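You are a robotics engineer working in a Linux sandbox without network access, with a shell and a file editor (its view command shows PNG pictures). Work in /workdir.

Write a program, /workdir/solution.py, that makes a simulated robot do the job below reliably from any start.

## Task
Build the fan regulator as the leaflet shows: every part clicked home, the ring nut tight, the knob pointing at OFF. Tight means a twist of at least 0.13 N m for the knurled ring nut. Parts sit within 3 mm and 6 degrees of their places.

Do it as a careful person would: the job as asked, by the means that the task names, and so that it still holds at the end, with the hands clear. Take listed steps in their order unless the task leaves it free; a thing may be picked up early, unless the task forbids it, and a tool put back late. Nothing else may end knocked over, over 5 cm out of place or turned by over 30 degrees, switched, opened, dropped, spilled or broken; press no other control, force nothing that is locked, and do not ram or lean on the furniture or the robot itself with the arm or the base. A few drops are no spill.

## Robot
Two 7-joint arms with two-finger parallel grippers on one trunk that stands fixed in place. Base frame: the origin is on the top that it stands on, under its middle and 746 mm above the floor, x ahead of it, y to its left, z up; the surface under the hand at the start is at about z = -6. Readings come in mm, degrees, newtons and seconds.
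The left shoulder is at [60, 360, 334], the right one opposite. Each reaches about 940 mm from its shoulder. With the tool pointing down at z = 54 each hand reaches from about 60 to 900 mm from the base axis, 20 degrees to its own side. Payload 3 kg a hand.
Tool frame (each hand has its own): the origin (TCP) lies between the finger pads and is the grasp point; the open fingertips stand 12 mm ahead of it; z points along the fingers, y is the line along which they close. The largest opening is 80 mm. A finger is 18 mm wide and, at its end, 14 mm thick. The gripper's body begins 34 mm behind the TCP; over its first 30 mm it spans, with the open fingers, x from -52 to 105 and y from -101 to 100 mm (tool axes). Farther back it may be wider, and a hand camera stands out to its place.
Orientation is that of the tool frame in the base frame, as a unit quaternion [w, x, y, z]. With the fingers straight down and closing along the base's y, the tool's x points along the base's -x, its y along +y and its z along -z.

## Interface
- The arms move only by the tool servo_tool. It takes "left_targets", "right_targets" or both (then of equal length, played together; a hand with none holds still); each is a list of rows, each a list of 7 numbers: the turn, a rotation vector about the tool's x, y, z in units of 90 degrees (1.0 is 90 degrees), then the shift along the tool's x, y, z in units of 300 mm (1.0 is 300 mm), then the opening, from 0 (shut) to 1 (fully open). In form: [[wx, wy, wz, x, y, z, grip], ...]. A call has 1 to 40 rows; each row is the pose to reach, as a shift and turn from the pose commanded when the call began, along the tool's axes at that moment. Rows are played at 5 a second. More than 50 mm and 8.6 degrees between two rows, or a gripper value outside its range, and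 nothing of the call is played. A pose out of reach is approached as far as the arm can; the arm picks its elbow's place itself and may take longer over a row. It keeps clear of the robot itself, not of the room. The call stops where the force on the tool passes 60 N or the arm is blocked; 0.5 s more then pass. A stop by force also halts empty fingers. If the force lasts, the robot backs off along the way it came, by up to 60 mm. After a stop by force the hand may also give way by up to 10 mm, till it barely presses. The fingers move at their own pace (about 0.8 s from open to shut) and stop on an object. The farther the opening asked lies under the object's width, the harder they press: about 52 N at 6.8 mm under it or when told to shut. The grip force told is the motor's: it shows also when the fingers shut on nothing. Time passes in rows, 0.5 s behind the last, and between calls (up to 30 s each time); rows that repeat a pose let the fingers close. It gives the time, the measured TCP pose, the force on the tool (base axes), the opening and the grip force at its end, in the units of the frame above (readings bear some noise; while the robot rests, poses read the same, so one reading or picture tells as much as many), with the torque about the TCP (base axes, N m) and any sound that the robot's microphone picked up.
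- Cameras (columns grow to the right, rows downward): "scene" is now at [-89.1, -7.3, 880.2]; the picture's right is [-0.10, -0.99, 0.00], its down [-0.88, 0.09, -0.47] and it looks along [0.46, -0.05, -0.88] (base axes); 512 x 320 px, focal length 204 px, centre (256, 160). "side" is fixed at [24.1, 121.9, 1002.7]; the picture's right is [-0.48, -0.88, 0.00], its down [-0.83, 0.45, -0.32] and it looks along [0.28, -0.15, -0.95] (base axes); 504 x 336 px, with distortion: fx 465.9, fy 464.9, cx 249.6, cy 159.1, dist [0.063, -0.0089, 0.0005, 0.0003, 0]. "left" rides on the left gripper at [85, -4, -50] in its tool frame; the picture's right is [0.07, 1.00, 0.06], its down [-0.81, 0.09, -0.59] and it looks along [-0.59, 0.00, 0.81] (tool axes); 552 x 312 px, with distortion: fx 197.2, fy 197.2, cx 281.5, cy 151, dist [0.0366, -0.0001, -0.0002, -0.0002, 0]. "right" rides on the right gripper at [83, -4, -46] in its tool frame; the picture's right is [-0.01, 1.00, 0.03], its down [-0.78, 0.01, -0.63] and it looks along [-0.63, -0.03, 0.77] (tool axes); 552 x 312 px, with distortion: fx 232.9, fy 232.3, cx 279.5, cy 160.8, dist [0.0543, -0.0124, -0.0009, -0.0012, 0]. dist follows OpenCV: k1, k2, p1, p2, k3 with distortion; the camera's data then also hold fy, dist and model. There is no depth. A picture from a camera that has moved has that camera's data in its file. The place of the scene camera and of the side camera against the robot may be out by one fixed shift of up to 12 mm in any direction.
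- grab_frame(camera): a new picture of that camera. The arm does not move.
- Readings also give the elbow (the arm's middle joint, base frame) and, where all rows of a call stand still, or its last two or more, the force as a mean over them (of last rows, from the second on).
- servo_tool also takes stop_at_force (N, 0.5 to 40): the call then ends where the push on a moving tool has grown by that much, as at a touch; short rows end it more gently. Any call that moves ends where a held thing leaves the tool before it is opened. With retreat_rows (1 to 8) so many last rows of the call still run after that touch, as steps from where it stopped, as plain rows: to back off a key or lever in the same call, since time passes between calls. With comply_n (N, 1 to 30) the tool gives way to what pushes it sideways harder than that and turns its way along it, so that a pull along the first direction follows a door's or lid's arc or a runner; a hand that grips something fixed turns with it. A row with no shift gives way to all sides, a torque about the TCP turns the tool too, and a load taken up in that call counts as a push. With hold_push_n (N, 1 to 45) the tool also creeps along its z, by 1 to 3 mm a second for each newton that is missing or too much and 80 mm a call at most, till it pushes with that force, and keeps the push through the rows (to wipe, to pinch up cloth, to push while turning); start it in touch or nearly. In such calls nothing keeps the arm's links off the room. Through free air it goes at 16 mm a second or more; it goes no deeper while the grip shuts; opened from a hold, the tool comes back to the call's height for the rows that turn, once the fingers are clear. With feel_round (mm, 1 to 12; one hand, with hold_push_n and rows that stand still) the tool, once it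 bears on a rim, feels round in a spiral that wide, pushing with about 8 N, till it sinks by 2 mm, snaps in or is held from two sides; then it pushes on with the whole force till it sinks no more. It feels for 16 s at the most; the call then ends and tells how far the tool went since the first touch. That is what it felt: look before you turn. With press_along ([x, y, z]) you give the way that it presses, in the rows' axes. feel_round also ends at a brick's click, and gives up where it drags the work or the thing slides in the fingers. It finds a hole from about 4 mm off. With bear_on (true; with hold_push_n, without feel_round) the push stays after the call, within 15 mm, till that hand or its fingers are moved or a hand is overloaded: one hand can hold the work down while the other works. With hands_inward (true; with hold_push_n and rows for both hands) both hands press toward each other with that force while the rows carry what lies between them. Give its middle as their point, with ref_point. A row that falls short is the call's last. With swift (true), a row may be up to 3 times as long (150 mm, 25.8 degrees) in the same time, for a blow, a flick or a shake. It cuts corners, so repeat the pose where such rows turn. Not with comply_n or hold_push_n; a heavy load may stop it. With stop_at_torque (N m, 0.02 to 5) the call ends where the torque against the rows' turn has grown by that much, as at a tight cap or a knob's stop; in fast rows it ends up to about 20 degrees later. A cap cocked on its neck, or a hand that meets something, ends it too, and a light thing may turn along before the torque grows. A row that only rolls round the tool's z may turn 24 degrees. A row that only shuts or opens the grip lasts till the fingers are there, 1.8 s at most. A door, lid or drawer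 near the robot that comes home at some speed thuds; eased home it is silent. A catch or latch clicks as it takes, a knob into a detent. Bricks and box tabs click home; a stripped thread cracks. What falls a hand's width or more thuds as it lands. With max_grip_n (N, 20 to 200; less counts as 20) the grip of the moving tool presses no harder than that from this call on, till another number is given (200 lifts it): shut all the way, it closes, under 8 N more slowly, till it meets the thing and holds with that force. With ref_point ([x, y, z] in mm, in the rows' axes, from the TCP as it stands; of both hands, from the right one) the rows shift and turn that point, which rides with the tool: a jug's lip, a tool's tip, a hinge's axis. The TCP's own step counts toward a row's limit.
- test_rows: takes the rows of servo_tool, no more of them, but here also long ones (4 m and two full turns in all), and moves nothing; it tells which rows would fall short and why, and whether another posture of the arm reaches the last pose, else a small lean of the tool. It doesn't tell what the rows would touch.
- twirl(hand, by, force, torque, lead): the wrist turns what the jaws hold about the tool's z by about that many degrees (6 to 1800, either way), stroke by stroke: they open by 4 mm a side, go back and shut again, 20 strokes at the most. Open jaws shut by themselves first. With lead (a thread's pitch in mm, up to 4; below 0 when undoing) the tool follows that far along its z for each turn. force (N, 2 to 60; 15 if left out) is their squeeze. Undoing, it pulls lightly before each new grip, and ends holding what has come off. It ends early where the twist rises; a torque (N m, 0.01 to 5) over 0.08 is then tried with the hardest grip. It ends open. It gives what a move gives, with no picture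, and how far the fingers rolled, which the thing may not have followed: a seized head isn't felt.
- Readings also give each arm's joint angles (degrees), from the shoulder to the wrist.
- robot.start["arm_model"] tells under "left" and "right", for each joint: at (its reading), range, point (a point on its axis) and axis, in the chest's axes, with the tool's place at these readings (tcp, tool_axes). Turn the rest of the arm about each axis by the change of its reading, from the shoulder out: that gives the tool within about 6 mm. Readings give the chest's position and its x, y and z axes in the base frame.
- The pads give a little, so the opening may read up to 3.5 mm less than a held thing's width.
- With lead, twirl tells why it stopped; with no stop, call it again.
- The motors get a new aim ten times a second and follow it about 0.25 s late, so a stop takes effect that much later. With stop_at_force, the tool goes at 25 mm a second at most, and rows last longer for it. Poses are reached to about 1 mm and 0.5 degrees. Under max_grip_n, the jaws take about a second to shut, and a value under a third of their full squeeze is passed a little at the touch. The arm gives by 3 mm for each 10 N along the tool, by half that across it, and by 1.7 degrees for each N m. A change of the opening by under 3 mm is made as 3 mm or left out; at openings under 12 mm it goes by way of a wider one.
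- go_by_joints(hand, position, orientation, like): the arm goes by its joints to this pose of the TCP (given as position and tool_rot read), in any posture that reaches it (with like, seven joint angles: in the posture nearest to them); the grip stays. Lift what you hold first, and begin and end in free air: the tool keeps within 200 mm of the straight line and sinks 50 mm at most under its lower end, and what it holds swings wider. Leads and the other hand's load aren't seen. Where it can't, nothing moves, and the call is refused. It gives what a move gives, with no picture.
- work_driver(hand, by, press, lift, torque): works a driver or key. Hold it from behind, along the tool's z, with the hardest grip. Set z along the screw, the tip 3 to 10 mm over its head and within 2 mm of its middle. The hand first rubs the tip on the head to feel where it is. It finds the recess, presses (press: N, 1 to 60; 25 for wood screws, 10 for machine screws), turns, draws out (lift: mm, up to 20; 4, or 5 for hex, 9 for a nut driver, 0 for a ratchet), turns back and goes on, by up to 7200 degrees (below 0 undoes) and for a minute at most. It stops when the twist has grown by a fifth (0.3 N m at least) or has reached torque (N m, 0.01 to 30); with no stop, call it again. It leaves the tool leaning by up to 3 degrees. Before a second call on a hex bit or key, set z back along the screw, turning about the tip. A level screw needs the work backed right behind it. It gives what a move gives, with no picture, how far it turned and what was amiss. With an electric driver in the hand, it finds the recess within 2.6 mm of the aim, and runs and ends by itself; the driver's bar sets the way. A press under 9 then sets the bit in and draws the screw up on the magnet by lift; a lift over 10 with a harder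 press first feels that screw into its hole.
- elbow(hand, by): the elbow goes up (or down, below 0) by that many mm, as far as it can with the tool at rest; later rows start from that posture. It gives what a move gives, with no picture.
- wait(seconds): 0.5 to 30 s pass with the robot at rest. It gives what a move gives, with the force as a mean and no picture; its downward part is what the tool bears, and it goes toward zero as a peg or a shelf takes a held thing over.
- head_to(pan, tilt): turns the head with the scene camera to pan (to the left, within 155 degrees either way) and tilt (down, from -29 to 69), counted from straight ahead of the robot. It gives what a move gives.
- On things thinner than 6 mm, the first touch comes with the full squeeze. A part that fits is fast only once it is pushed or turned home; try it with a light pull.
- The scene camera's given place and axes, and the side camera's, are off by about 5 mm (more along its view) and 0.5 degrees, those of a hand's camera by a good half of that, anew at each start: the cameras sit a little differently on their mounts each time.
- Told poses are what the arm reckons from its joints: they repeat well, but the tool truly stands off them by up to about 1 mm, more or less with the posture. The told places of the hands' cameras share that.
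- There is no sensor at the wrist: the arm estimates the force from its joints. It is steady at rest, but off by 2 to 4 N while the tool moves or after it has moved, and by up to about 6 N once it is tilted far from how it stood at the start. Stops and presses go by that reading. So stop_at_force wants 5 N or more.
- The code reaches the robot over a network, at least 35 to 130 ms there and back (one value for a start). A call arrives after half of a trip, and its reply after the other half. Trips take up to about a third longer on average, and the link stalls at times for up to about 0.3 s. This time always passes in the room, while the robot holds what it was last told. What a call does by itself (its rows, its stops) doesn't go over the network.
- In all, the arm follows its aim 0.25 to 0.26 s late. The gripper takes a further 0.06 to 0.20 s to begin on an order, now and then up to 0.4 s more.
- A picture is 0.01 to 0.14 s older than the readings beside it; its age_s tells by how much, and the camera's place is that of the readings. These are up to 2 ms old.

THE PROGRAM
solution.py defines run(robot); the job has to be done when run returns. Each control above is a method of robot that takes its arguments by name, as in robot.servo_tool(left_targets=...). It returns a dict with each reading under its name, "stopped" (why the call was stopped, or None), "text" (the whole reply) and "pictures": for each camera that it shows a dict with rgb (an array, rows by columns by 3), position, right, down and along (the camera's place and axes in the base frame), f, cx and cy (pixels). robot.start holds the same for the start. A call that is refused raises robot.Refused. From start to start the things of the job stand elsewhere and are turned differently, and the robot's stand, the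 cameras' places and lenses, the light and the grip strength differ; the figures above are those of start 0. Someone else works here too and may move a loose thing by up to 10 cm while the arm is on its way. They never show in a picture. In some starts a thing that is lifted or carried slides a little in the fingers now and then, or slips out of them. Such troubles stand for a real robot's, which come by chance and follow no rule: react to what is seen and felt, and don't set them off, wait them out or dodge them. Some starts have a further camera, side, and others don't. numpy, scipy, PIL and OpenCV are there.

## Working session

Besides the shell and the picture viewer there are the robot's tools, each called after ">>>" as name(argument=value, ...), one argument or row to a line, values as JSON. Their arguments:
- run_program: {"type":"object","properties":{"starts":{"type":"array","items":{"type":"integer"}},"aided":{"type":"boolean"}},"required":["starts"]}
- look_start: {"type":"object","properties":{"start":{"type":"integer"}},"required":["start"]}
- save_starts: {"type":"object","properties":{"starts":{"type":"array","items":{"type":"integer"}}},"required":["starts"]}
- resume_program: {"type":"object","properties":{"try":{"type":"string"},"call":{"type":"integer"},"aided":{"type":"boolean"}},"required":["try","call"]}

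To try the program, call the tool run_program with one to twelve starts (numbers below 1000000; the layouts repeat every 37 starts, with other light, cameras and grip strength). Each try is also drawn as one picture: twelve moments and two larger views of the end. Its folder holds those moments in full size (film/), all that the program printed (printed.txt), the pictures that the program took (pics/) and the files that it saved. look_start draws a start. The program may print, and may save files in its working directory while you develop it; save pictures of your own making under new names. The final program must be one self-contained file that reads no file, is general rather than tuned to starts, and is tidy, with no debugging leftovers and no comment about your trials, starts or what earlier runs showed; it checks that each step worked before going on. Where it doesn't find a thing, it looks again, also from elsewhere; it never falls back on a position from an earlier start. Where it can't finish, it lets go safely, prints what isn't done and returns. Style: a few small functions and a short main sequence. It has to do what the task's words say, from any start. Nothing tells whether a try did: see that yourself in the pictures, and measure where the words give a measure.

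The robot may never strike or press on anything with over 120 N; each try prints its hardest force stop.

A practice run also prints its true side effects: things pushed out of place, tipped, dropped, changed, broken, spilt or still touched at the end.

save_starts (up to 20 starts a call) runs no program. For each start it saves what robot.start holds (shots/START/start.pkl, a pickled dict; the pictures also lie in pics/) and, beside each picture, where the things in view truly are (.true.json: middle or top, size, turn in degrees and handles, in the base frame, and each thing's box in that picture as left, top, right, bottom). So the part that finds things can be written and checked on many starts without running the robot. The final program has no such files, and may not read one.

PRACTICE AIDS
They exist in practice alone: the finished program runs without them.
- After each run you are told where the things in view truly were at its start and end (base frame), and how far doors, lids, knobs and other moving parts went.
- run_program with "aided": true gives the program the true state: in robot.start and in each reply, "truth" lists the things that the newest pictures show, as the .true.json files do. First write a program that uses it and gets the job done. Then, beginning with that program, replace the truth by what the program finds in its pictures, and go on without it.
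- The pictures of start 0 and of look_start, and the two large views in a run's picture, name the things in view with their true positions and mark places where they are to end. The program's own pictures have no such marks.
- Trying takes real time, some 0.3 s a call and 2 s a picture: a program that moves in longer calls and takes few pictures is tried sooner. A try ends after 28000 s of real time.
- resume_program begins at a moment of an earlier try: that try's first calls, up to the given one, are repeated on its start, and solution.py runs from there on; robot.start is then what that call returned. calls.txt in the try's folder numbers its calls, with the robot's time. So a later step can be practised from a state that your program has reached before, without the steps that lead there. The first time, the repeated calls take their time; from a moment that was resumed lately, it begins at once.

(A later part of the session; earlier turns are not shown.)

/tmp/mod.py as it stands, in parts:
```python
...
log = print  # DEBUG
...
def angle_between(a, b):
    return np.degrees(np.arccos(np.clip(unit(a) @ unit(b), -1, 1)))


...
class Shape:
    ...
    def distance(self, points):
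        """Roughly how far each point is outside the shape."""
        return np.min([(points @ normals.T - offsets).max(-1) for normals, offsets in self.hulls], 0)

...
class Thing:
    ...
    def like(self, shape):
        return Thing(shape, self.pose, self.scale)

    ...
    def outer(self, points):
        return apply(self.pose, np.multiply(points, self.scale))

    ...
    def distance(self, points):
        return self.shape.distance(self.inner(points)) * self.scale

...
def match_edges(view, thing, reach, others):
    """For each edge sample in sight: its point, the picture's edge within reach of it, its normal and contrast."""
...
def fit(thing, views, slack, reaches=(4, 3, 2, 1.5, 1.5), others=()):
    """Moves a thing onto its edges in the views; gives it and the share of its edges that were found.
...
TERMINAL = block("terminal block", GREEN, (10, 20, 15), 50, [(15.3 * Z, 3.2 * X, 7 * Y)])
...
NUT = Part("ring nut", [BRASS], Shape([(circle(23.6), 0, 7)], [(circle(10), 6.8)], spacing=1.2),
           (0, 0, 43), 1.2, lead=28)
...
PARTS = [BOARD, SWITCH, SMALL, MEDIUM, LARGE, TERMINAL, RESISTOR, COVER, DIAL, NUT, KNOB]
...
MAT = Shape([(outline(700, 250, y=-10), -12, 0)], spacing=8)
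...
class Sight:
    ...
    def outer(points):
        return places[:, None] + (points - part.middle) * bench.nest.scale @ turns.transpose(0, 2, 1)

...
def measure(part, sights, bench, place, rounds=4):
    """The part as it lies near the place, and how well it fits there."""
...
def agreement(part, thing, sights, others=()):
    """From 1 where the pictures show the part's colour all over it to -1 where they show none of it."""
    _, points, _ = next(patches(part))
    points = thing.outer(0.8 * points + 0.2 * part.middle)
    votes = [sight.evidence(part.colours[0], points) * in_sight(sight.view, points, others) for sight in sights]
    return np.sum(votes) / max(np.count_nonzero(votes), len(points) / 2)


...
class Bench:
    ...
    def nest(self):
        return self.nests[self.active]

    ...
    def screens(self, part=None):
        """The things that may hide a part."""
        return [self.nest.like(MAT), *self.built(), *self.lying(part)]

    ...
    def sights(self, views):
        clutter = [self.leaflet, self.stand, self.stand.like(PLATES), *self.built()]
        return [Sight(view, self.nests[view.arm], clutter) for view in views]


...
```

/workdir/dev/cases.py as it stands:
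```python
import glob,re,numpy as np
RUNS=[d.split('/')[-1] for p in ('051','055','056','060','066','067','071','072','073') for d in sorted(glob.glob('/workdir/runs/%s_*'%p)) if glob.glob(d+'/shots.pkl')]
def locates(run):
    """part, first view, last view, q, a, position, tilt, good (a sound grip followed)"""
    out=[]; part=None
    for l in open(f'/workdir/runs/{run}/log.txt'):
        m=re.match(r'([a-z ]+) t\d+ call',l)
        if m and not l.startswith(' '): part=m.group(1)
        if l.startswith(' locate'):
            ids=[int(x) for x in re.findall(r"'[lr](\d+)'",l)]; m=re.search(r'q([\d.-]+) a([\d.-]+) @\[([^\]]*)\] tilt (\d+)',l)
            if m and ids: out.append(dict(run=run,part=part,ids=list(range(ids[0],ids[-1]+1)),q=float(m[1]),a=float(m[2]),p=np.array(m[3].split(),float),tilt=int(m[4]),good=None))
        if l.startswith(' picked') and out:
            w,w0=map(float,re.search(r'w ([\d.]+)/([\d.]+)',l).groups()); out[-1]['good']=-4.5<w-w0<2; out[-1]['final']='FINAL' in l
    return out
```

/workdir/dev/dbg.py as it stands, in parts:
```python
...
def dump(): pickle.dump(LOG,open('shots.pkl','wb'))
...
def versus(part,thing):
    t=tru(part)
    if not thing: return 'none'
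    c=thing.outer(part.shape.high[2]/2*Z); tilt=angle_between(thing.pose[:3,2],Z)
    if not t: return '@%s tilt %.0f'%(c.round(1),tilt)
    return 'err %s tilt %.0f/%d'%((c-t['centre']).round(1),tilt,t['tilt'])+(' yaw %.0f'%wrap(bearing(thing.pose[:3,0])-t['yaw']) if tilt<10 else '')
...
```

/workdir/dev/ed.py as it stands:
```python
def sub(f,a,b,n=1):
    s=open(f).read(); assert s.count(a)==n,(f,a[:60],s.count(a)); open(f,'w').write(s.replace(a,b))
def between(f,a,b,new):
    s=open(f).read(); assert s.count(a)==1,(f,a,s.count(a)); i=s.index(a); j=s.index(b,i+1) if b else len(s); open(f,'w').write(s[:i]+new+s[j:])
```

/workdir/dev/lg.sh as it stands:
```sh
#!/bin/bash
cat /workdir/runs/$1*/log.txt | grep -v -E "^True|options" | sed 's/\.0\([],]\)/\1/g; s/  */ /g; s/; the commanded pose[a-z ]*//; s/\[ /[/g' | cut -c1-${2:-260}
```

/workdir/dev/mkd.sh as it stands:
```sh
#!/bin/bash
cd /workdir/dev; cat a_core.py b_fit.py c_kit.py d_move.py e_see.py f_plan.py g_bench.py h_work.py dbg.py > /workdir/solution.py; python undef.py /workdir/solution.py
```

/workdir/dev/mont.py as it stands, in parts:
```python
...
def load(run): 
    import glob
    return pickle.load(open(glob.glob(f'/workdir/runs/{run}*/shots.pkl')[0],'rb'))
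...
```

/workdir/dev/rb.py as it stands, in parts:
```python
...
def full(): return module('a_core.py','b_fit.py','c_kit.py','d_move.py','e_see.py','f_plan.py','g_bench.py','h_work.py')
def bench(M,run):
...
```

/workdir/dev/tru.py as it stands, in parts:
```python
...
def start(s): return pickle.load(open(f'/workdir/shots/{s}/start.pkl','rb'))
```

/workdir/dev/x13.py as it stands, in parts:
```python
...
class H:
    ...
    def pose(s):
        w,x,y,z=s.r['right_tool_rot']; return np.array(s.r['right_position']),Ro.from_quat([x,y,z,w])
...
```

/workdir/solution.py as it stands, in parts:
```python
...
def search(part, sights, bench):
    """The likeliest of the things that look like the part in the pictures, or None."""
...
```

View /workdir/dev/m.png

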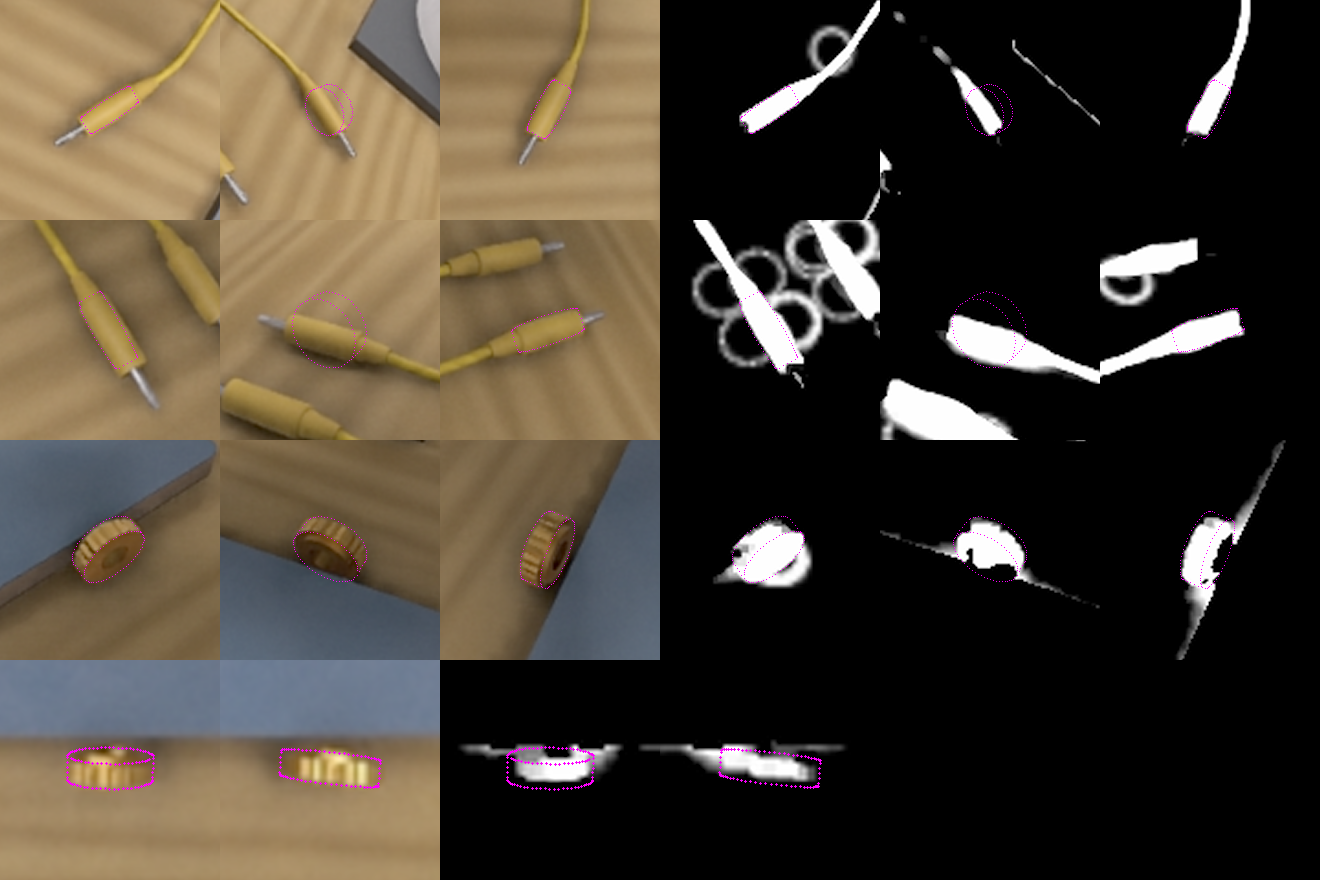

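```bash
cd /workdir/dev && export OMP_NUM_THREADS=1 && cat > n12.py <<'EOF'
from rb import *
from cases import *
M=full(); M.log=lambda *a:None
out=[]
for run in RUNS[int(sys.argv[1])::2]:
    V,survey,B=bench(M,run); B.fitted=M.PARTS[:9]
    for c in [c for c in locates(run) if c['part']=='ring nut']:
        views=[V[i] for i in c['ids']]; B.active=views[0].arm; S=B.sights(views)
        th,q=M.measure(M.NUT,S,B,c['p'])
        if not th: continue
        o=B.screens(M.NUT)
        out.append((run,c['good'],th.outer(M.NUT.middle).round(),round(M.angle_between(th.pose[:3,2],M.Z)),round(q,2),np.array([M.fit(th,[v],[0],(2,),o)[1] for v in views]),np.array([M.agreement(M.NUT,th,[s],o) for s in S]),[len(M.match_edges(v,th,2,o)[0]) for v in views]))
pickle.dump(out,open('/tmp/nut%s.pkl'%sys.argv[1],'wb'))
EOF
time (python n12.py 0 & python n12.py 1; wait) 2>&1 | tail; python - <<'EOF'
from util import *
C=pickle.load(open('/tmp/nut0.pkl','rb'))+pickle.load(open('/tmp/nut1.pkl','rb'))
print(len(C))
for c in sorted(C,key=lambda c:c[4]):
    if 0.27<c[4]<0.64 or c[4]>=0.64 and (c[5].min()<0.45 or c[6].min()<0.5): print(*c)
EOF
```

```text
182
071_start2013 False [450. 212.  15.] 68 0.33 [0.69 0.54 0.09] [0.98 0.97 0.27] [58, 71, 92]
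071_start2013 False [428. 236.  13.] 92 0.33 [0.64 0.22 0.39] [0.93 0.35 0.66] [57, 83, 57]
073_start2034 None [ 276. -489.   -0.] 76 0.33 [0.42 0.19 0.62] [1.   0.18 0.99] [71, 94, 71]
071_start2013 False [417. 233.  13.] 92 0.35 [0.6  0.2  0.51] [0.94 0.37 0.81] [56, 79, 54]
071_start2013 None [430. 237.  14.] 87 0.35 [0.65 0.18 0.39] [0.94 0.44 0.8 ] [58, 81, 57]
071_start2013 False [421. 225.  14.] 94 0.36 [0.69 0.18 0.46] [0.91 0.41 0.77] [58, 81, 59]
071_start2015 None [340. 409.  13.] 81 0.36 [0.79 0.33 0.21] [0.98 0.79 0.28] [60, 56, 85]
071_start2013 None [ 194. -492.    1.] 61 0.37 [0.36 0.26 0.75] [0.78 0.38 1.  ] [96, 97, 71]
071_start2013 False [433. 236.  16.] 68 0.37 [0.8  0.5  0.12] [0.96 1.   0.09] [66, 71, 94]
071_start2013 None [424. 224.  14.] 67 0.38 [0.83 0.52 0.09] [0.96 0.99 0.24] [66, 70, 91]
071_start2013 False [409. 158.  16.] 69 0.39 [0.76 0.56 0.12] [1.   1.   0.14] [66, 71, 91]
071_start2012 None [ 216. -395.    3.] 45 0.45 [0.63 0.15 0.83] [1.   0.13 1.  ] [71, 88, 71]
073_start2034 True [ 231. -266.    2.] 88 0.46 [0.58 0.49 0.49] [0.83 0.59 0.68] [96, 76, 96]
051_start1006 True [ 224. -261.    6.] 51 0.47 [0.52 0.33 0.65] [0.98 0.99 0.97] [97, 71, 96]
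071_start2015 True [ 291. -178.    3.] 56 0.48 [0.55 0.5  0.58] [0.93 0.72 0.96] [95, 71, 94]
073_start2034 None [153. 512.  -0.] 89 0.48 [0.78 0.33 0.57] [1.   0.   0.95] [71, 94, 71]
055_start1016 True [ 292. -176.    4.] 51 0.5 [0.61 0.46 0.58] [0.92 0.43 0.89] [91, 67, 90]
072_start2015 True [ 291. -178.    3.] 57 0.5 [0.59 0.51 0.58] [0.87 0.77 0.86] [94, 71, 94]
056_start1035 True [ 235. -267.    2.] 88 0.51 [0.58 0.55 0.34] [1.   0.99 1.  ] [94, 71, 71]
056_start1035 True [277. 180.  14.] 88 0.55 [0.57 0.62 0.66] [0.31 0.78 0.87] [84, 84, 83]
073_start2034 True [ 349. -130.   14.] 90 0.56 [0.49 0.68 0.68] [0.95 0.47 0.41] [81, 85, 84]
067_start2005 True [ 225. -261.    4.] 50 0.57 [0.49 0.67 0.7 ] [1.   1.   0.93] [71, 96, 91]
067_start2002 None [ 177. -321.   -4.] 0 0.6 [0.49 0.8  0.52] [1.   0.96 0.97] [94, 91, 96]
073_start2026 True [ 220. -130.    2.] 0 0.62 [0.62 0.65 0.58] [1.   0.97 0.99] [91, 91, 92]
056_start1032 True [ 235. -386.   -2.] 0 0.62 [0.65 0.6  0.59] [1.   0.99 1.  ] [92, 92, 94]
071_start2006 None [ 107. -251.   -5.] 180 0.62 [0.64 0.58 0.64] [0.9  0.94 1.  ] [97, 96, 84]
072_start2021 True [ 240. -376.   -1.] 0 0.62 [0.67 0.55 0.64] [1.   1.   0.98] [92, 81, 91]
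072_start2013 True [ 226. -362.   -3.] 0 0.63 [0.74 0.59 0.55] [0.82 0.84 0.65] [92, 91, 97]
051_start1014 True [364. -15.  51.] 0 0.66 [0.57 0.71 0.65] [0.33 0.35 0.4 ] [83, 84, 84]
072_start2013 None [ 183. -350.   -3.] 0 0.7 [0.97 0.58 0.62] [0.93 0.46 0.75] [71, 94, 95]
real	2m5.389s
user	3m15.460s
sys	0m6.697s
```

```bash
cd /workdir/dev && python - <<'EOF'
from ed import *
between('h_work.py','def recognise(','    if part is NUT and thing.pose[2, 2] < 0:','''def least_quality(bench, part, thing, sights):
    """How well the thing's edges must fit for it to count as the part; better where it could be something else."""
    place, screens = thing.outer(part.middle), bench.screens(part)
    least = max(0.36 - 0.04 * sum(doubted is part for doubted, _ in bench.doubts), 0.2)
    if agreement(part, thing, sights, screens) < -0.2:
        return np.inf
    if part is TERMINAL and bench.nest.distance(place) < 20:  # It has the board's colour.
        return 0.5
    if part is NUT:  # From some sides, but not from all, a lead's plug looks like the nut on its edge.
        least = 0.38 if min(agreement(part, thing, [sight], screens) for sight in sights) > 0.28 else 0.53
    return min(least + np.clip(bench.nest.like(MAT).distance(place) - 90, 0, 30) / 120, 0.58)


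def recognise(bench, part, views, place):
    """Measures the part near the place and notes it there if it fits well enough; tells whether it does."""
    sights = bench.sights(views)
    thing, quality = measure(part, sights, bench, place)
    log(" locate", [s.view.arm.side[0] + str(s.view.index) for s in sights][::2], "q%.2f a%.2f" % (quality, agreement(part, thing, sights, bench.screens(part)) if thing else 0), versus(part, thing))  # DEBUG
    if not thing or quality < least_quality(bench, part, thing, sights):
        return False
''')
EOF
./mkd.sh; grep -hE "stroke|twirl" ../runs/073_start2033/log.txt | cut -c1-170; ./lg.sh 073_start2027 200 | sed -n '/^knob/,$p' | grep -vE " short |ELBOW"; ./lg.sh 072_start2022 200 | sed -n '/^knob/,$p' | grep -vE " short |ELBOW"
```

```text
unused __getattr__
unused os
  stroke  [-0.59 -0.39  0.03] [-4.3 -0.1  7.1] 20.5 [   6.3   38.8  -38.2 -122.7] pop 141 None
  stroke  [-0.39 -0.19  0.18] [-2.1  0.4  6. ] 22.0 [   5.6   39.5  -39.3 -121.9] pop snap 142 None
  stroke  [-0.29  0.11  0.34] [-4.1  2.1  8.7] 21.7 [   4.1   40.8  -41.6 -120.2] pop snap 143 None
  stroke  [-0.39  0.11 -0.5 ] [-1.7  0.4  3.8] 20.5 [   3.1   41.5  -43.  -119.7] pop snap 144 None
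  stroke  [ 0.01 -0.19 -0.25] [-1.5  0.4  6.1] 22.0 [   1.9   42.6  -43.8 -118.9] pop snap 145 None
  stroke  [-0.19 -0.59 -0.39] [1.2 0.2 4.1] 21.7 [   1.8   42.7  -45.3 -118.1] pop snap 146 None
  stroke  [-0.69  0.01  0.06] [-3.4  1.9  6.4] 20.5 [   0.9   43.5  -45.6 -117.8] pop snap 147 None
  stroke  [-0.49  0.11  0.02] [-5.2  2.4  5.4] 21.7 [   0.9   43.5  -46.1 -117.4] pop snap 148 None
  stroke  [-0.39  0.41 -0.13] [-3.9  3.3 10.8] 22.0 [   1.1   43.3  -46.5 -117.3] pop snap 149 None
  stroke  [-0.09 -0.39 -0.93] [-2.6  0.5  4. ] 20.5 [   1.2   43.1  -46.6 -117.3] pop snap pop 150 None
  twirl 80.0  [ 0.31 -0.49 -0.13] [-1.   0.7 -0.2] 38.9 pop snap pop snap 151 None
  stroke  [-0.49  0.61 -0.73] [ 0.2 -0.8 -0.3] 22.0 [   0.6   43.6  -47.  -116.5] pop snap pop snap pop 152 None
  twirl 12.0 t rose to the torque asked for [ 0.11 -0.29  0.77] [-0.1 -0.8  0.1] 29.6 pop snap pop snap pop snap 153 None
  twirl 11.0 t rose to the torque asked for [ 0.01 -0.09 -0.13] [-0.5 -0.2  1.6] 27.6 pop snap pop snap pop snap 154 None
knob t1450 call 861
 locate ['l140', 'l142'] q0.48 a0.78 @[171.8 -148.3 2.8] tilt 0
 picked left tilt 32->32 cost -2.4 w 26.9/29.1 t1488 call 877
 locate ['l143', 'l145'] q0.49 a0.93 @[334.4 -90.9 14. ] tilt 0
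 picked left tilt 0->-0 cost -7.6 FINAL w 26.9/29.1 t1526 call 901
 load 146 q0.63/0.63 [-0.46 0.04 0.21] [0.1 2.1 0.9] @[306.8 62.2 88.8] tilt 2
 host 1 q0.97/0.97 [0.3 -1. ] [0.4]
 touch [0.5 -0.2 1.3] [-0.3 -3.3 2.7] 147 @[305.7 62.7 65.8] tilt 0
 press 72.4/8 72.1/22 71.1/27 snap
 host 3 q0.75/0.75 [0.7 -0.6] [0.4]
 inspect 148 q0.49/0.49 [-0.6 -0.2 -0.4] [-0. 0. -3.4] snap @[305.9 61.9 65.3] tilt 0
 NOT FITTED UNSEATED
 locate ['l151', 'l153'] q0.45 a0.37 @[305.8 61.7 65.4] tilt 0
 picked left tilt 0->0 cost -7.6 FINAL w 26.9/29.1 t1587 call 941
 press snap
 host 3 q0.84/0.84 [-0.3 0. ] [0.1]
 inspect 154 q0.50/0.50 [-0.3 -0.4 -0.4] [-0. 0. -1.4] snap @[305.8 61.7 65.3] tilt 0
 FITTED seated
 untwist left [54. -16. -31. 70. -10. 124. 18.] 
real 1497 cpu 104 pics 157
knob t1441 call 888
 locate ['l149', 'l151'] q0.39 a1.00 @[217.6 -137.3 11.6] tilt 0
 picked left tilt 0->0 cost -7.6 FINAL w 26.4/28.3 t1462 call 901
 load 152 q0.64/0.64 [-0.42 -0.02 0.82] [-0. 2.1 -1.2] @[338.5 9.9 84.3] tilt 2
 host 1 q0.88/0.88 [0.3 0.1] [-0.1]
 touch [-0.3 0.1 -0.4] [1.6 -1.5 -2.3] snap 153 @[338.7 10.2 62.1] tilt 0
 press snap
 host 3 q0.85/0.85 [-0. -0.2] [0.3]
 inspect 154 q0.45/0.45 [-0. 0. -0.6] [-0. 0. -3.7] snap @[338.7 10. 61.5] tilt 0
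 NOT FITTED UNSEATED
 locate ['l157', 'l159'] q0.43 a0.39 @[338.6 10.1 61.3] tilt 0
 picked left tilt 0->0 cost -7.6 FINAL w 26.4/28.3 t1507 call 933
 press snap
 host 3 q0.84/0.84 [-0.1 0.2] [0.2]
 inspect 160 q0.44/0.44 [-0.1 0. -0.6] [-0. 0. -0.9] snap @[338.4 10.3 61.5] tilt 0
 FITTED seated
real 1466 cpu 94 pics 163
```

```bash
cd /workdir/dev && grep -l twirl ../runs/*/calls.txt | while read f; do echo "$(echo $f | cut -d/ -f3) $(grep -c twirl $f)"; done | awk '{printf "%s:%s ", $1,$2}' | cut -c1-2500; echo; grep -ho "twirl[^)]*force=[^,)]*" ../runs/*/solution.py | sort | uniq -c; cat > q1.py <<'EOF'
import re,glob,numpy as np
rows=[]
for d in sorted(glob.glob('/workdir/runs/06[67]_*')+glob.glob('/workdir/runs/07*')):
    L=open(d+'/log.txt').read(); m=re.search(r'\nring nut t\d+ call (\d+)',L); k=re.search(r'\nknob t\d+ call (\d+)',L)
    if not m or not k: continue
    def snap(name,nxt):
        s=L[L.index('\n'+name+' t'):L.index('\n'+nxt+' t')]; p=re.findall(r'press ([^\n]*)',s); f=re.findall(r'/(-?\d+)',p[-1]) if p else []; return int(f[-1]) if f else 0
    S=[l for l in open(d+'/spy.txt') if int(m[1])<int(l.split()[0])<=int(k[1])]
    ev=[]; n=0
    for a,l in zip(S,S[1:]):
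        kind='twirl' if 'twirl' in l.split()[2] else 'grip' if "'max_grip_n': 20}" in l else 'stroke' if "'max_grip_n': 20}" in a and 'max_grip' not in l else 'open' if 'max_grip_n' in l else 'move'
        n+=kind=='stroke'
        h=re.search(r"'heard': ([^}]*)",l)
        if h: ev.append('%s%d:%s'%(kind,n,'+'.join(re.findall(r'\w+',h[1])[:2])))
    st=re.findall(r'stroke[^\[]*\[([^\]]*)\] \[([^\]]*)\]',L); F=np.array([s[1].split() for s in st],float)
    t=re.findall(r'touch \[([^\]]*)\] \[([^\]]*)\]',L[m.start():k.start()])[-1]
    rows.append((snap('rotary switch','small capacitor'),snap('circuit board','rotary switch'),snap('cover','dial plate'),d[-13:],t[0].split()[2],t[1].split()[2],'F1',F[0],'lat %.1f'%np.hypot(*F[:,:2].T).max(),len(st),*ev))
for r in sorted(rows,key=lambda r:r[:4]): print(*r)
EOF
python q1.py
```

```text
016_start0:3 019_start0:3 019_start1:3 020_start1:13 021_start1:3 022_start1:3 023_start10:4 023_start11:4 023_start12:4 023_start13:4 023_start3:3 023_start7:4 023_start9:4 030_start10:7 030_start14:7 030_start15:7 030_start16:7 030_start17:7 030_start18:7 030_start19:6 030_start2:6 030_start4:6 030_start5:5 030_start6:10 032_start18:3 033_start18:1 034_start18:38 035_start18:1 037_start18:6 039_start10:9 039_start20:7 039_start21:10 039_start22:9 039_start23:9 039_start24:10 039_start25:22 039_start26:8 039_start27:8 039_start28:9 039_start6:10 039_start8:7 040_start6:7 045_start1:8 045_start25:382 045_start29:8 045_start30:10 045_start31:9 045_start32:10 045_start33:10 045_start34:8 045_start35:9 045_start36:9 045_start37:9 045_start6:11 047_start6:12 048_start31:8 049_start32:9 050_start36:9 051_start1001:8 051_start1002:8 051_start1003:9 051_start1004:8 051_start1006:10 051_start1008:9 051_start1010:8 051_start1012:8 051_start1013:10 051_start1014:12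 051_start1015:9 053_start1011:10 053_start29:6 053_start31:12 053_start32:15 053_start36:9 053_start6:6 054_start31:16 055_start1016:4 055_start1017:3 055_start1018:3 055_start1020:3 055_start1021:3 055_start1022:3 055_start1023:4 055_start1024:2 055_start1025:2 055_start1026:2 055_start1027:3 056_start1019:2 056_start1026:2 056_start1028:2 056_start1029:3 056_start1030:2 056_start1031:3 056_start1032:4 056_start1033:2 056_start1034:3 056_start1035:3 056_start6:3 060_start1017:3 060_start1026:2 060_start1033:2 060_start1036:3 060_start1037:2 060_start6:3 066_start1026:2 066_start1033:2 066_start1037:2 066_start1038:2 066_start1039:2 066_start1040:3 066_start1041:2 066_start1042:3 066_start1044:2 066_start1046:3 066_start1048:4 066_start6:3 067_start1026:2 067_start1033:2 067_start1037:2 067_start1039:2 067_start2000:2 067_start2001:2 067_start2002:3 067_start2003:2 067_start2005:4 067_start2007:3 067_start2009:2 067_start6:3 071_start2004:3 071_start2006:2 071_start2008:3 071_start2010:4 071_start2011:2 071_start2012:4 071_start2014:3 071_start2015:4 071_start2016:3 071_start2039:3 071_start2076:3 072_start2012:4 072_start2013:4 072_start2015:4 072_start2017:3 072_start2018:2 072_start2019:3 072_start2020:2 072_start2021:2 072_start2022:4 072_start2023:2 072_start2024:2 072_start2025:2 073_start2026:3 073_start2027:2 073_start2028:4 073_start2029:2 073_start2030:3 073_start2031:4 073_start2032:2 073_start2033:3 073_start2034:3 073_start2035:3 073_start2036:2 073_start2037:2 

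     46 twirl", hand=arm.side, by=300, force=30
     21 twirl", hand=arm.side, by=450, force=30
     99 twirl", hand=arm.side, by=80, force=30
      7 twirl(hand='left',by=-720,lead=-1.4,force=30
      1 twirl(hand='left',by=150,lead=1.4,force=30
      1 twirl(hand='left',by=60,force=30
      1 twirl(hand='left',by=600,lead=1.4,force=30
      1 twirl(hand='left',by=90,force=30
      4 twirl(hand=H,by=300,force=30
      1 twirl(hand=H,by=by,lead=1.4,force=F
      4 twirl(hand=a.side,by=1800,force=30
      2 twirl(hand=arm.side, by=1080, force=30
     12 twirl(hand=arm.side, by=900, force=30Traceback (most recent call last):
  File "/workdir/dev/q1.py", line 4, in <module>
    L=open(d+'/log.txt').read(); m=re.search(r'\nring nut t\d+ call (\d+)',L); k=re.search(r'\nknob t\d+ call (\d+)',L)
      ~~~~^^^^^^^^^^^^^^
FileNotFoundError: [Errno 2] No such file or directory: '/workdir/runs/070_start6/log.txt'
```

```bash
cd /workdir/dev && sed -i "s#runs/07\*#runs/07[1-9]*#" q1.py && python q1.py; ls -d ../runs/06[1-9]* ../runs/070* | grep -vE "06[67]"; cat e6[1-4].py | head -120
```

```text
0 0 0 066_start1033 13.3 1.8 F1 [-0.9  1.1  4.8] lat 3.0 10 stroke2:pop open2:snap
0 0 0 067_start1033 13.4 0.5 F1 [-2.2  0.8  3. ] lat 3.5 20 stroke1:pop open1:snap move8:pop open8:snap
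0 0 0 072_start2013 12.6 1.4 F1 [-0.4 -0.5  3.9] lat 4.8 12
0 17 21 071_start2008 13.6 0.6 F1 [-1.2 -2.5  4.1] lat 3.7 11 stroke1:pop open1:snap
0 19 0 072_start2023 13.8 1.1 F1 [ 1.6 -3.3  5.1] lat 3.7 10 stroke1:pop+stops open1:snap+stops
0 19 44 ns/066_start6 13.3 0.3 F1 [1.  0.8 5.3] lat 2.9 11 stroke2:pop+stops open2:snap+stops stroke12:pop+stops open12:snap+stops
0 29 18 067_start2000 13.5 1.1 F1 [-0.4  1.2  4.5] lat 3.4 20
0 35 13 067_start1026 13.2 -0.2 F1 [-0.4 -0.4 -0.7] lat 2.8 20 move4:pop open4:snap
0 35 22 066_start1042 13.2 1.9 F1 [-2.4 -2.9  4.7] lat 3.8 11
0 36 16 066_start1026 14.2 -0.6 F1 [-1.1  0.5  2.5] lat 2.3 10 stroke9:pop open9:snap
0 38 0 073_start2028 14.1 1.6 F1 [0.1 0.2 3.5] lat 2.8 12
8 38 0 071_start2015 13.8 -2.2 F1 [1.9 1.6 2.8] lat 2.5 12 stroke7:pop open7:snap
9 46 0 072_start2015 13.2 0.3 F1 [ 0.2 -0.1  1.6] lat 4.5 12
11 40 18 067_start2002 12.7 -1.4 F1 [-1.  -2.7  1. ] lat 4.6 22 move1:pop open1:snap
11 48 42 ns/067_start6 12.6 0.2 F1 [-1.8 -0.1  4.8] lat 3.5 22 stroke1:pop open1:snap stroke11:pop move11:snap+stopped
12 10 34 067_start2005 12.4 0.7 F1 [ 0.2 -0.9  5. ] lat 3.5 24
12 37 0 066_start1046 13.6 1.6 F1 [-1.7  1.1  3.5] lat 2.5 11
12 41 43 073_start2030 13.4 1.8 F1 [-1.7 -2.5  5.9] lat 3.4 11 stroke3:pop open3:snap
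13 0 0 072_start2022 14. -2.3 F1 [-2.   1.4  2.5] lat 2.5 12
13 19 12 067_start2007 14.1 -1.6 F1 [-0.9  2.   3.9] lat 3.3 22
13 44 0 073_start2033 13.4 -1.2 F1 [-4.3 -0.1  7.1] lat 5.7 11 stroke1:pop open1:snap stroke10:pop open10:snap stroke11:pop open11:snap
14 7 24 067_start2003 13.3 -0.5 F1 [-1.1  0.5  2.2] lat 2.9 20
14 34 39 066_start1038 13.2 0.7 F1 [-1.4 -2.2  5.4] lat 5.3 10
16 31 16 072_start2017 13.4 -0.2 F1 [-0.7  1.8  3.8] lat 2.8 11
18 39 14 073_start2027 13.6 1.4 F1 [ 0.2 -5.3  8.3] lat 5.6 10 stroke2:pop open2:snap
20 28 44 073_start2029 13.2 1.2 F1 [ 3.  -3.8  4.4] lat 4.8 10
20 36 0 073_start2026 13.2 -0.8 F1 [-1.7  1.8  3.9] lat 4.6 11
21 23 35 072_start2025 12.7 -2.6 F1 [-2.9 -2.2  4.7] lat 3.6 10
22 14 9 073_start2032 13.1 1.2 F1 [0.9 1.6 4.9] lat 4.7 10
23 18 19 072_start2018 14.2 1. F1 [-2.6  0.2  4.8] lat 4.5 10
25 0 0 067_start1037 13.3 0.6 F1 [-1.6 -0.1  7.5] lat 3.4 20
25 20 0 071_start2014 12.9 2.6 F1 [-2.9  1.1  9.1] lat 3.1 11
25 34 17 067_start2009 12.8 -1.1 F1 [0.1 1.1 3.1] lat 3.4 20
27 0 13 066_start1037 13.2 1.7 F1 [ 0.6 -0.8  4.2] lat 3.5 10 stroke2:pop open2:snap
28 0 35 066_start1040 13.4 0.2 F1 [-0.9 -0.4  2.6] lat 3.2 11
28 15 11 066_start1039 13.3 3.5 F1 [-0.7  1.6  3.3] lat 5.2 10 stroke2:pop+stops open2:snap+stops
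28 16 12 067_start1039 13.2 1.2 F1 [0.  2.1 3.9] lat 4.9 20
28 38 0 071_start2004 12.9 2.5 F1 [ 4.  -1.5  4.9] lat 5.9 11
28 43 13 071_start2016 13. 2.6 F1 [-1.7 -0.9  9.8] lat 4.8 11 stroke8:pop move11:snap
31 16 31 071_start2011 13. -1.6 F1 [-2.4  0.5  5.5] lat 2.6 10
33 12 10 072_start2024 14. 2.5 F1 [1.7 2.  4.5] lat 4.2 10 stroke1:pop open1:snap stroke5:pop open5:snap
37 12 17 066_start1041 13.2 -0.2 F1 [4.6 0.3 7.2] lat 4.6 10
38 44 0 073_start2036 14.1 0.4 F1 [-0.4  1.4  4.1] lat 3.9 10
42 0 37 073_start2031 14. -1.1 F1 [-0.4  2.9  6.2] lat 2.9 12
42 12 10 071_start2006 13.4 -2.5 F1 [1.1 0.2 0.8] lat 2.8 10
42 38 12 072_start2019 13.9 1.4 F1 [0.2 1.9 7.1] lat 4.7 11
44 0 18 066_start1044 13.4 0.4 F1 [-0.1  4.9  3.4] lat 8.2 10
45 23 38 071_start2039 12.9 -0.4 F1 [ 1.3 -0.4  4.5] lat 3.8 11
46 20 13 072_start2012 13.5 1.7 F1 [ 2.6 -2.5  3.9] lat 4.7 12
46 39 12 071_start2076 12.9 0.6 F1 [-1.7  0.6  6.5] lat 4.0 11
47 14 16 071_start2010 13. -0.3 F1 [ 0.2 -3.9  3.4] lat 3.9 12
48 13 6 073_start2035 13.7 2.5 F1 [1.7 0.  3.3] lat 3.5 11
48 41 14 066_start1048 13.6 0.5 F1 [0.3 1.8 2.5] lat 4.1 12
49 45 0 073_start2037 14.1 1.4 F1 [-2.1  0.   4.3] lat 4.8 10
50 0 12 073_start2034 13.6 0.2 F1 [-0.3 -1.8  6.2] lat 4.4 11
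50 17 44 072_start2021 14. -1.9 F1 [-0.4  0.9  3.4] lat 5.1 10
50 19 17 071_start2012 13.3 2.5 F1 [-0.2 -2.1  5.1] lat 4.5 12
53 11 17 067_start2001 13. 0.9 F1 [-1.6 -0.6  3.7] lat 4.5 20
55 34 41 072_start2020 14.1 0.9 F1 [ 0.5 -1.1  4.2] lat 2.3 10 stroke4:pop open4:snap
../runs/061_start6
../runs/062_start6
../runs/063_start6
../runs/064_start6
../runs/065_start6
../runs/068_start6
../runs/069_start6
../runs/070_start6
from ed import *
sub('h_work.py','''    arm.set_opening(0, most_squeeze=20)  # A grip across the others draws the base to the hand's axis.
''','''    arm.set_opening(0, most_squeeze=20)
    arm.play([arm.pose @ turn(angle * Z) for angle in range(1, 31)])  # Slowly, or the thread catches with a jolt.
    log("  stroke slow", *arm.sounds)  # DEBUG
''')
from ed import *
between('h_work.py','''    arm.set_opening(0, most_squeeze=20)
    arm.play([arm.pose @ turn(angle * Z) for angle in range(1, 31)])''','''        log("  stroke", (arm''','''    arm.set_opening(0, most_squeeze=20)  # A grip across the others draws the base to the hand's axis.
    for _ in range(20):
        wind_back(arm, hand(-105, height))
        arm.set_opening(0, most_squeeze=20)
        height -= lead * 210 / 360
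        arm.play([arm.pose @ shift(1.5 * Z) @ turn(angle ** 2 / 30 * Z) for angle in range(35)])
        log("  stroke slow", arm.position - hand(0, height)[:3, 3], arm.force, *arm.sounds)  # DEBUG
        arm.play(arm.sweep(arm.pose, hand(105, height)))
''')
sub('h_work.py','''    So as not to pull the switch out, the hand grips lightly, bears down and turns about the middle of the base's play.
''','''    So as not to pull the switch out, the hand grips lightly, bears down, begins each stroke slowly
    and turns about the middle of the base's play.
''')
sub('h_work.py','''        raise Failed(f"the {part.name} has slipped")
    arm.load = load
''','''        raise Failed(f"the {part.name} has slipped")
    if not (part.in_pocket and are_near(load.pose, arm.load.pose, 1.9, 5)):  # Less is felt better than seen.
        arm.load = load
''')
sub('c_kit.py','''        self.ways_round = spins(2 if self.small and not self.round else 1)
''','''        self.in_pocket = self.small and not self.round
        self.ways_round = spins(2 if self.in_pocket else 1)
''')
sub('h_work.py','''        rim, height = np.clip(height, rim, 5), height + 2.5
''','''        rim, height = height if rim < height < 7 and part.in_pocket else rim, height + 2.5
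''')
from ed import *
sub('h_work.py','''        rim, height = height if rim < height < 7 and part.in_pocket else rim, height + 2.5
''','''        if height < 13:  # Higher up it has met a neighbour.
            rim = np.clip(height, rim, 7)
        height += 2.5
''')
from ed import *
between('h_work.py','''        arm.play([arm.pose @ shift(1.5 * Z) @ turn(angle ** 2''','''        log("  stroke", (arm''','''        arm.play([shift(-1.5 * Z) @ pose for pose in [arm.pose, *arm.sweep(arm.pose, hand(105, height))]])
''')
sub('h_work.py','''    So as not to pull the switch out, the hand grips lightly, bears down, begins each stroke slowly
    and turns about the middle of the base's play.
''','''    So as not to pull the switch out, the hand grips lightly, bears down and turns about the middle of the base's play.
''')
sub('h_work.py','''    start = raised(arm.pose, pose[2, 3])
''','''    start = raised(arm.pose, pose[2, 3] + 2)
''')
sub('h_work.py','''    """Opens the jaws and turns them round the nut to the pose."""''','''    """Opens the jaws and turns them round the nut to the pose, clear of the dial."""''')
sub('h_work.py','''    if quality > 0.45 and not are_near''','''    if quality > (0.45 if len(views) > 1 else 0.6) and not are_near''')
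between('h_work.py','def mend(bench):','def wind_back','''def mend(bench):
    """After something was heard to pop loose, presses on each fitted part that can still be reached."""
    hidden = {COVER: set(PARTS[:PARTS.index(COVER)]) - {SWITCH}, DIAL: {COVER}, NUT: {NUT}, KNOB: {SWITCH}}
    missing = bench.sounds.count("pop") - bench.sounds.count("snap") + (bench.fitted[-1] not in (DIAL, NUT))
    for part in bench.fitted:
        if not any(part in hidden.get(other, ()) for other in bench.fitted):
            bench.sounds.clear()
            press_with_fingertips(bench, part)
            missing -= bench.clicked
    if missing > 0:
        print("A part popped loose and was not heard to click home again.")


''')
between('g_bench.py','    def above(self, arm, pose):','    def airspace','''    def above(self, arm, pose):
        """Whence the hand comes down to the pose: from straight above, but aslant close to an arm's foot."""
        out = min(((pose[:3, 3] - other.shoulder) * [1, 1, 0] for other in self.arms), key=norm)
        up = self.ceiling(pose[:3, 3]) - swept_points(arm, pose)[:, 2].min()
        return shift(up * Z + max(150 - norm(out), 0) * unit(out)) @ pose

''')
sub('h_work.py','''    return arm.move(raised(arm.pose, bench.above(arm, arm.pose)[2, 3]), 15)''','''    return arm.move(raised(bench.above(arm, arm.pose), arm.position[2]), 15)''')
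```

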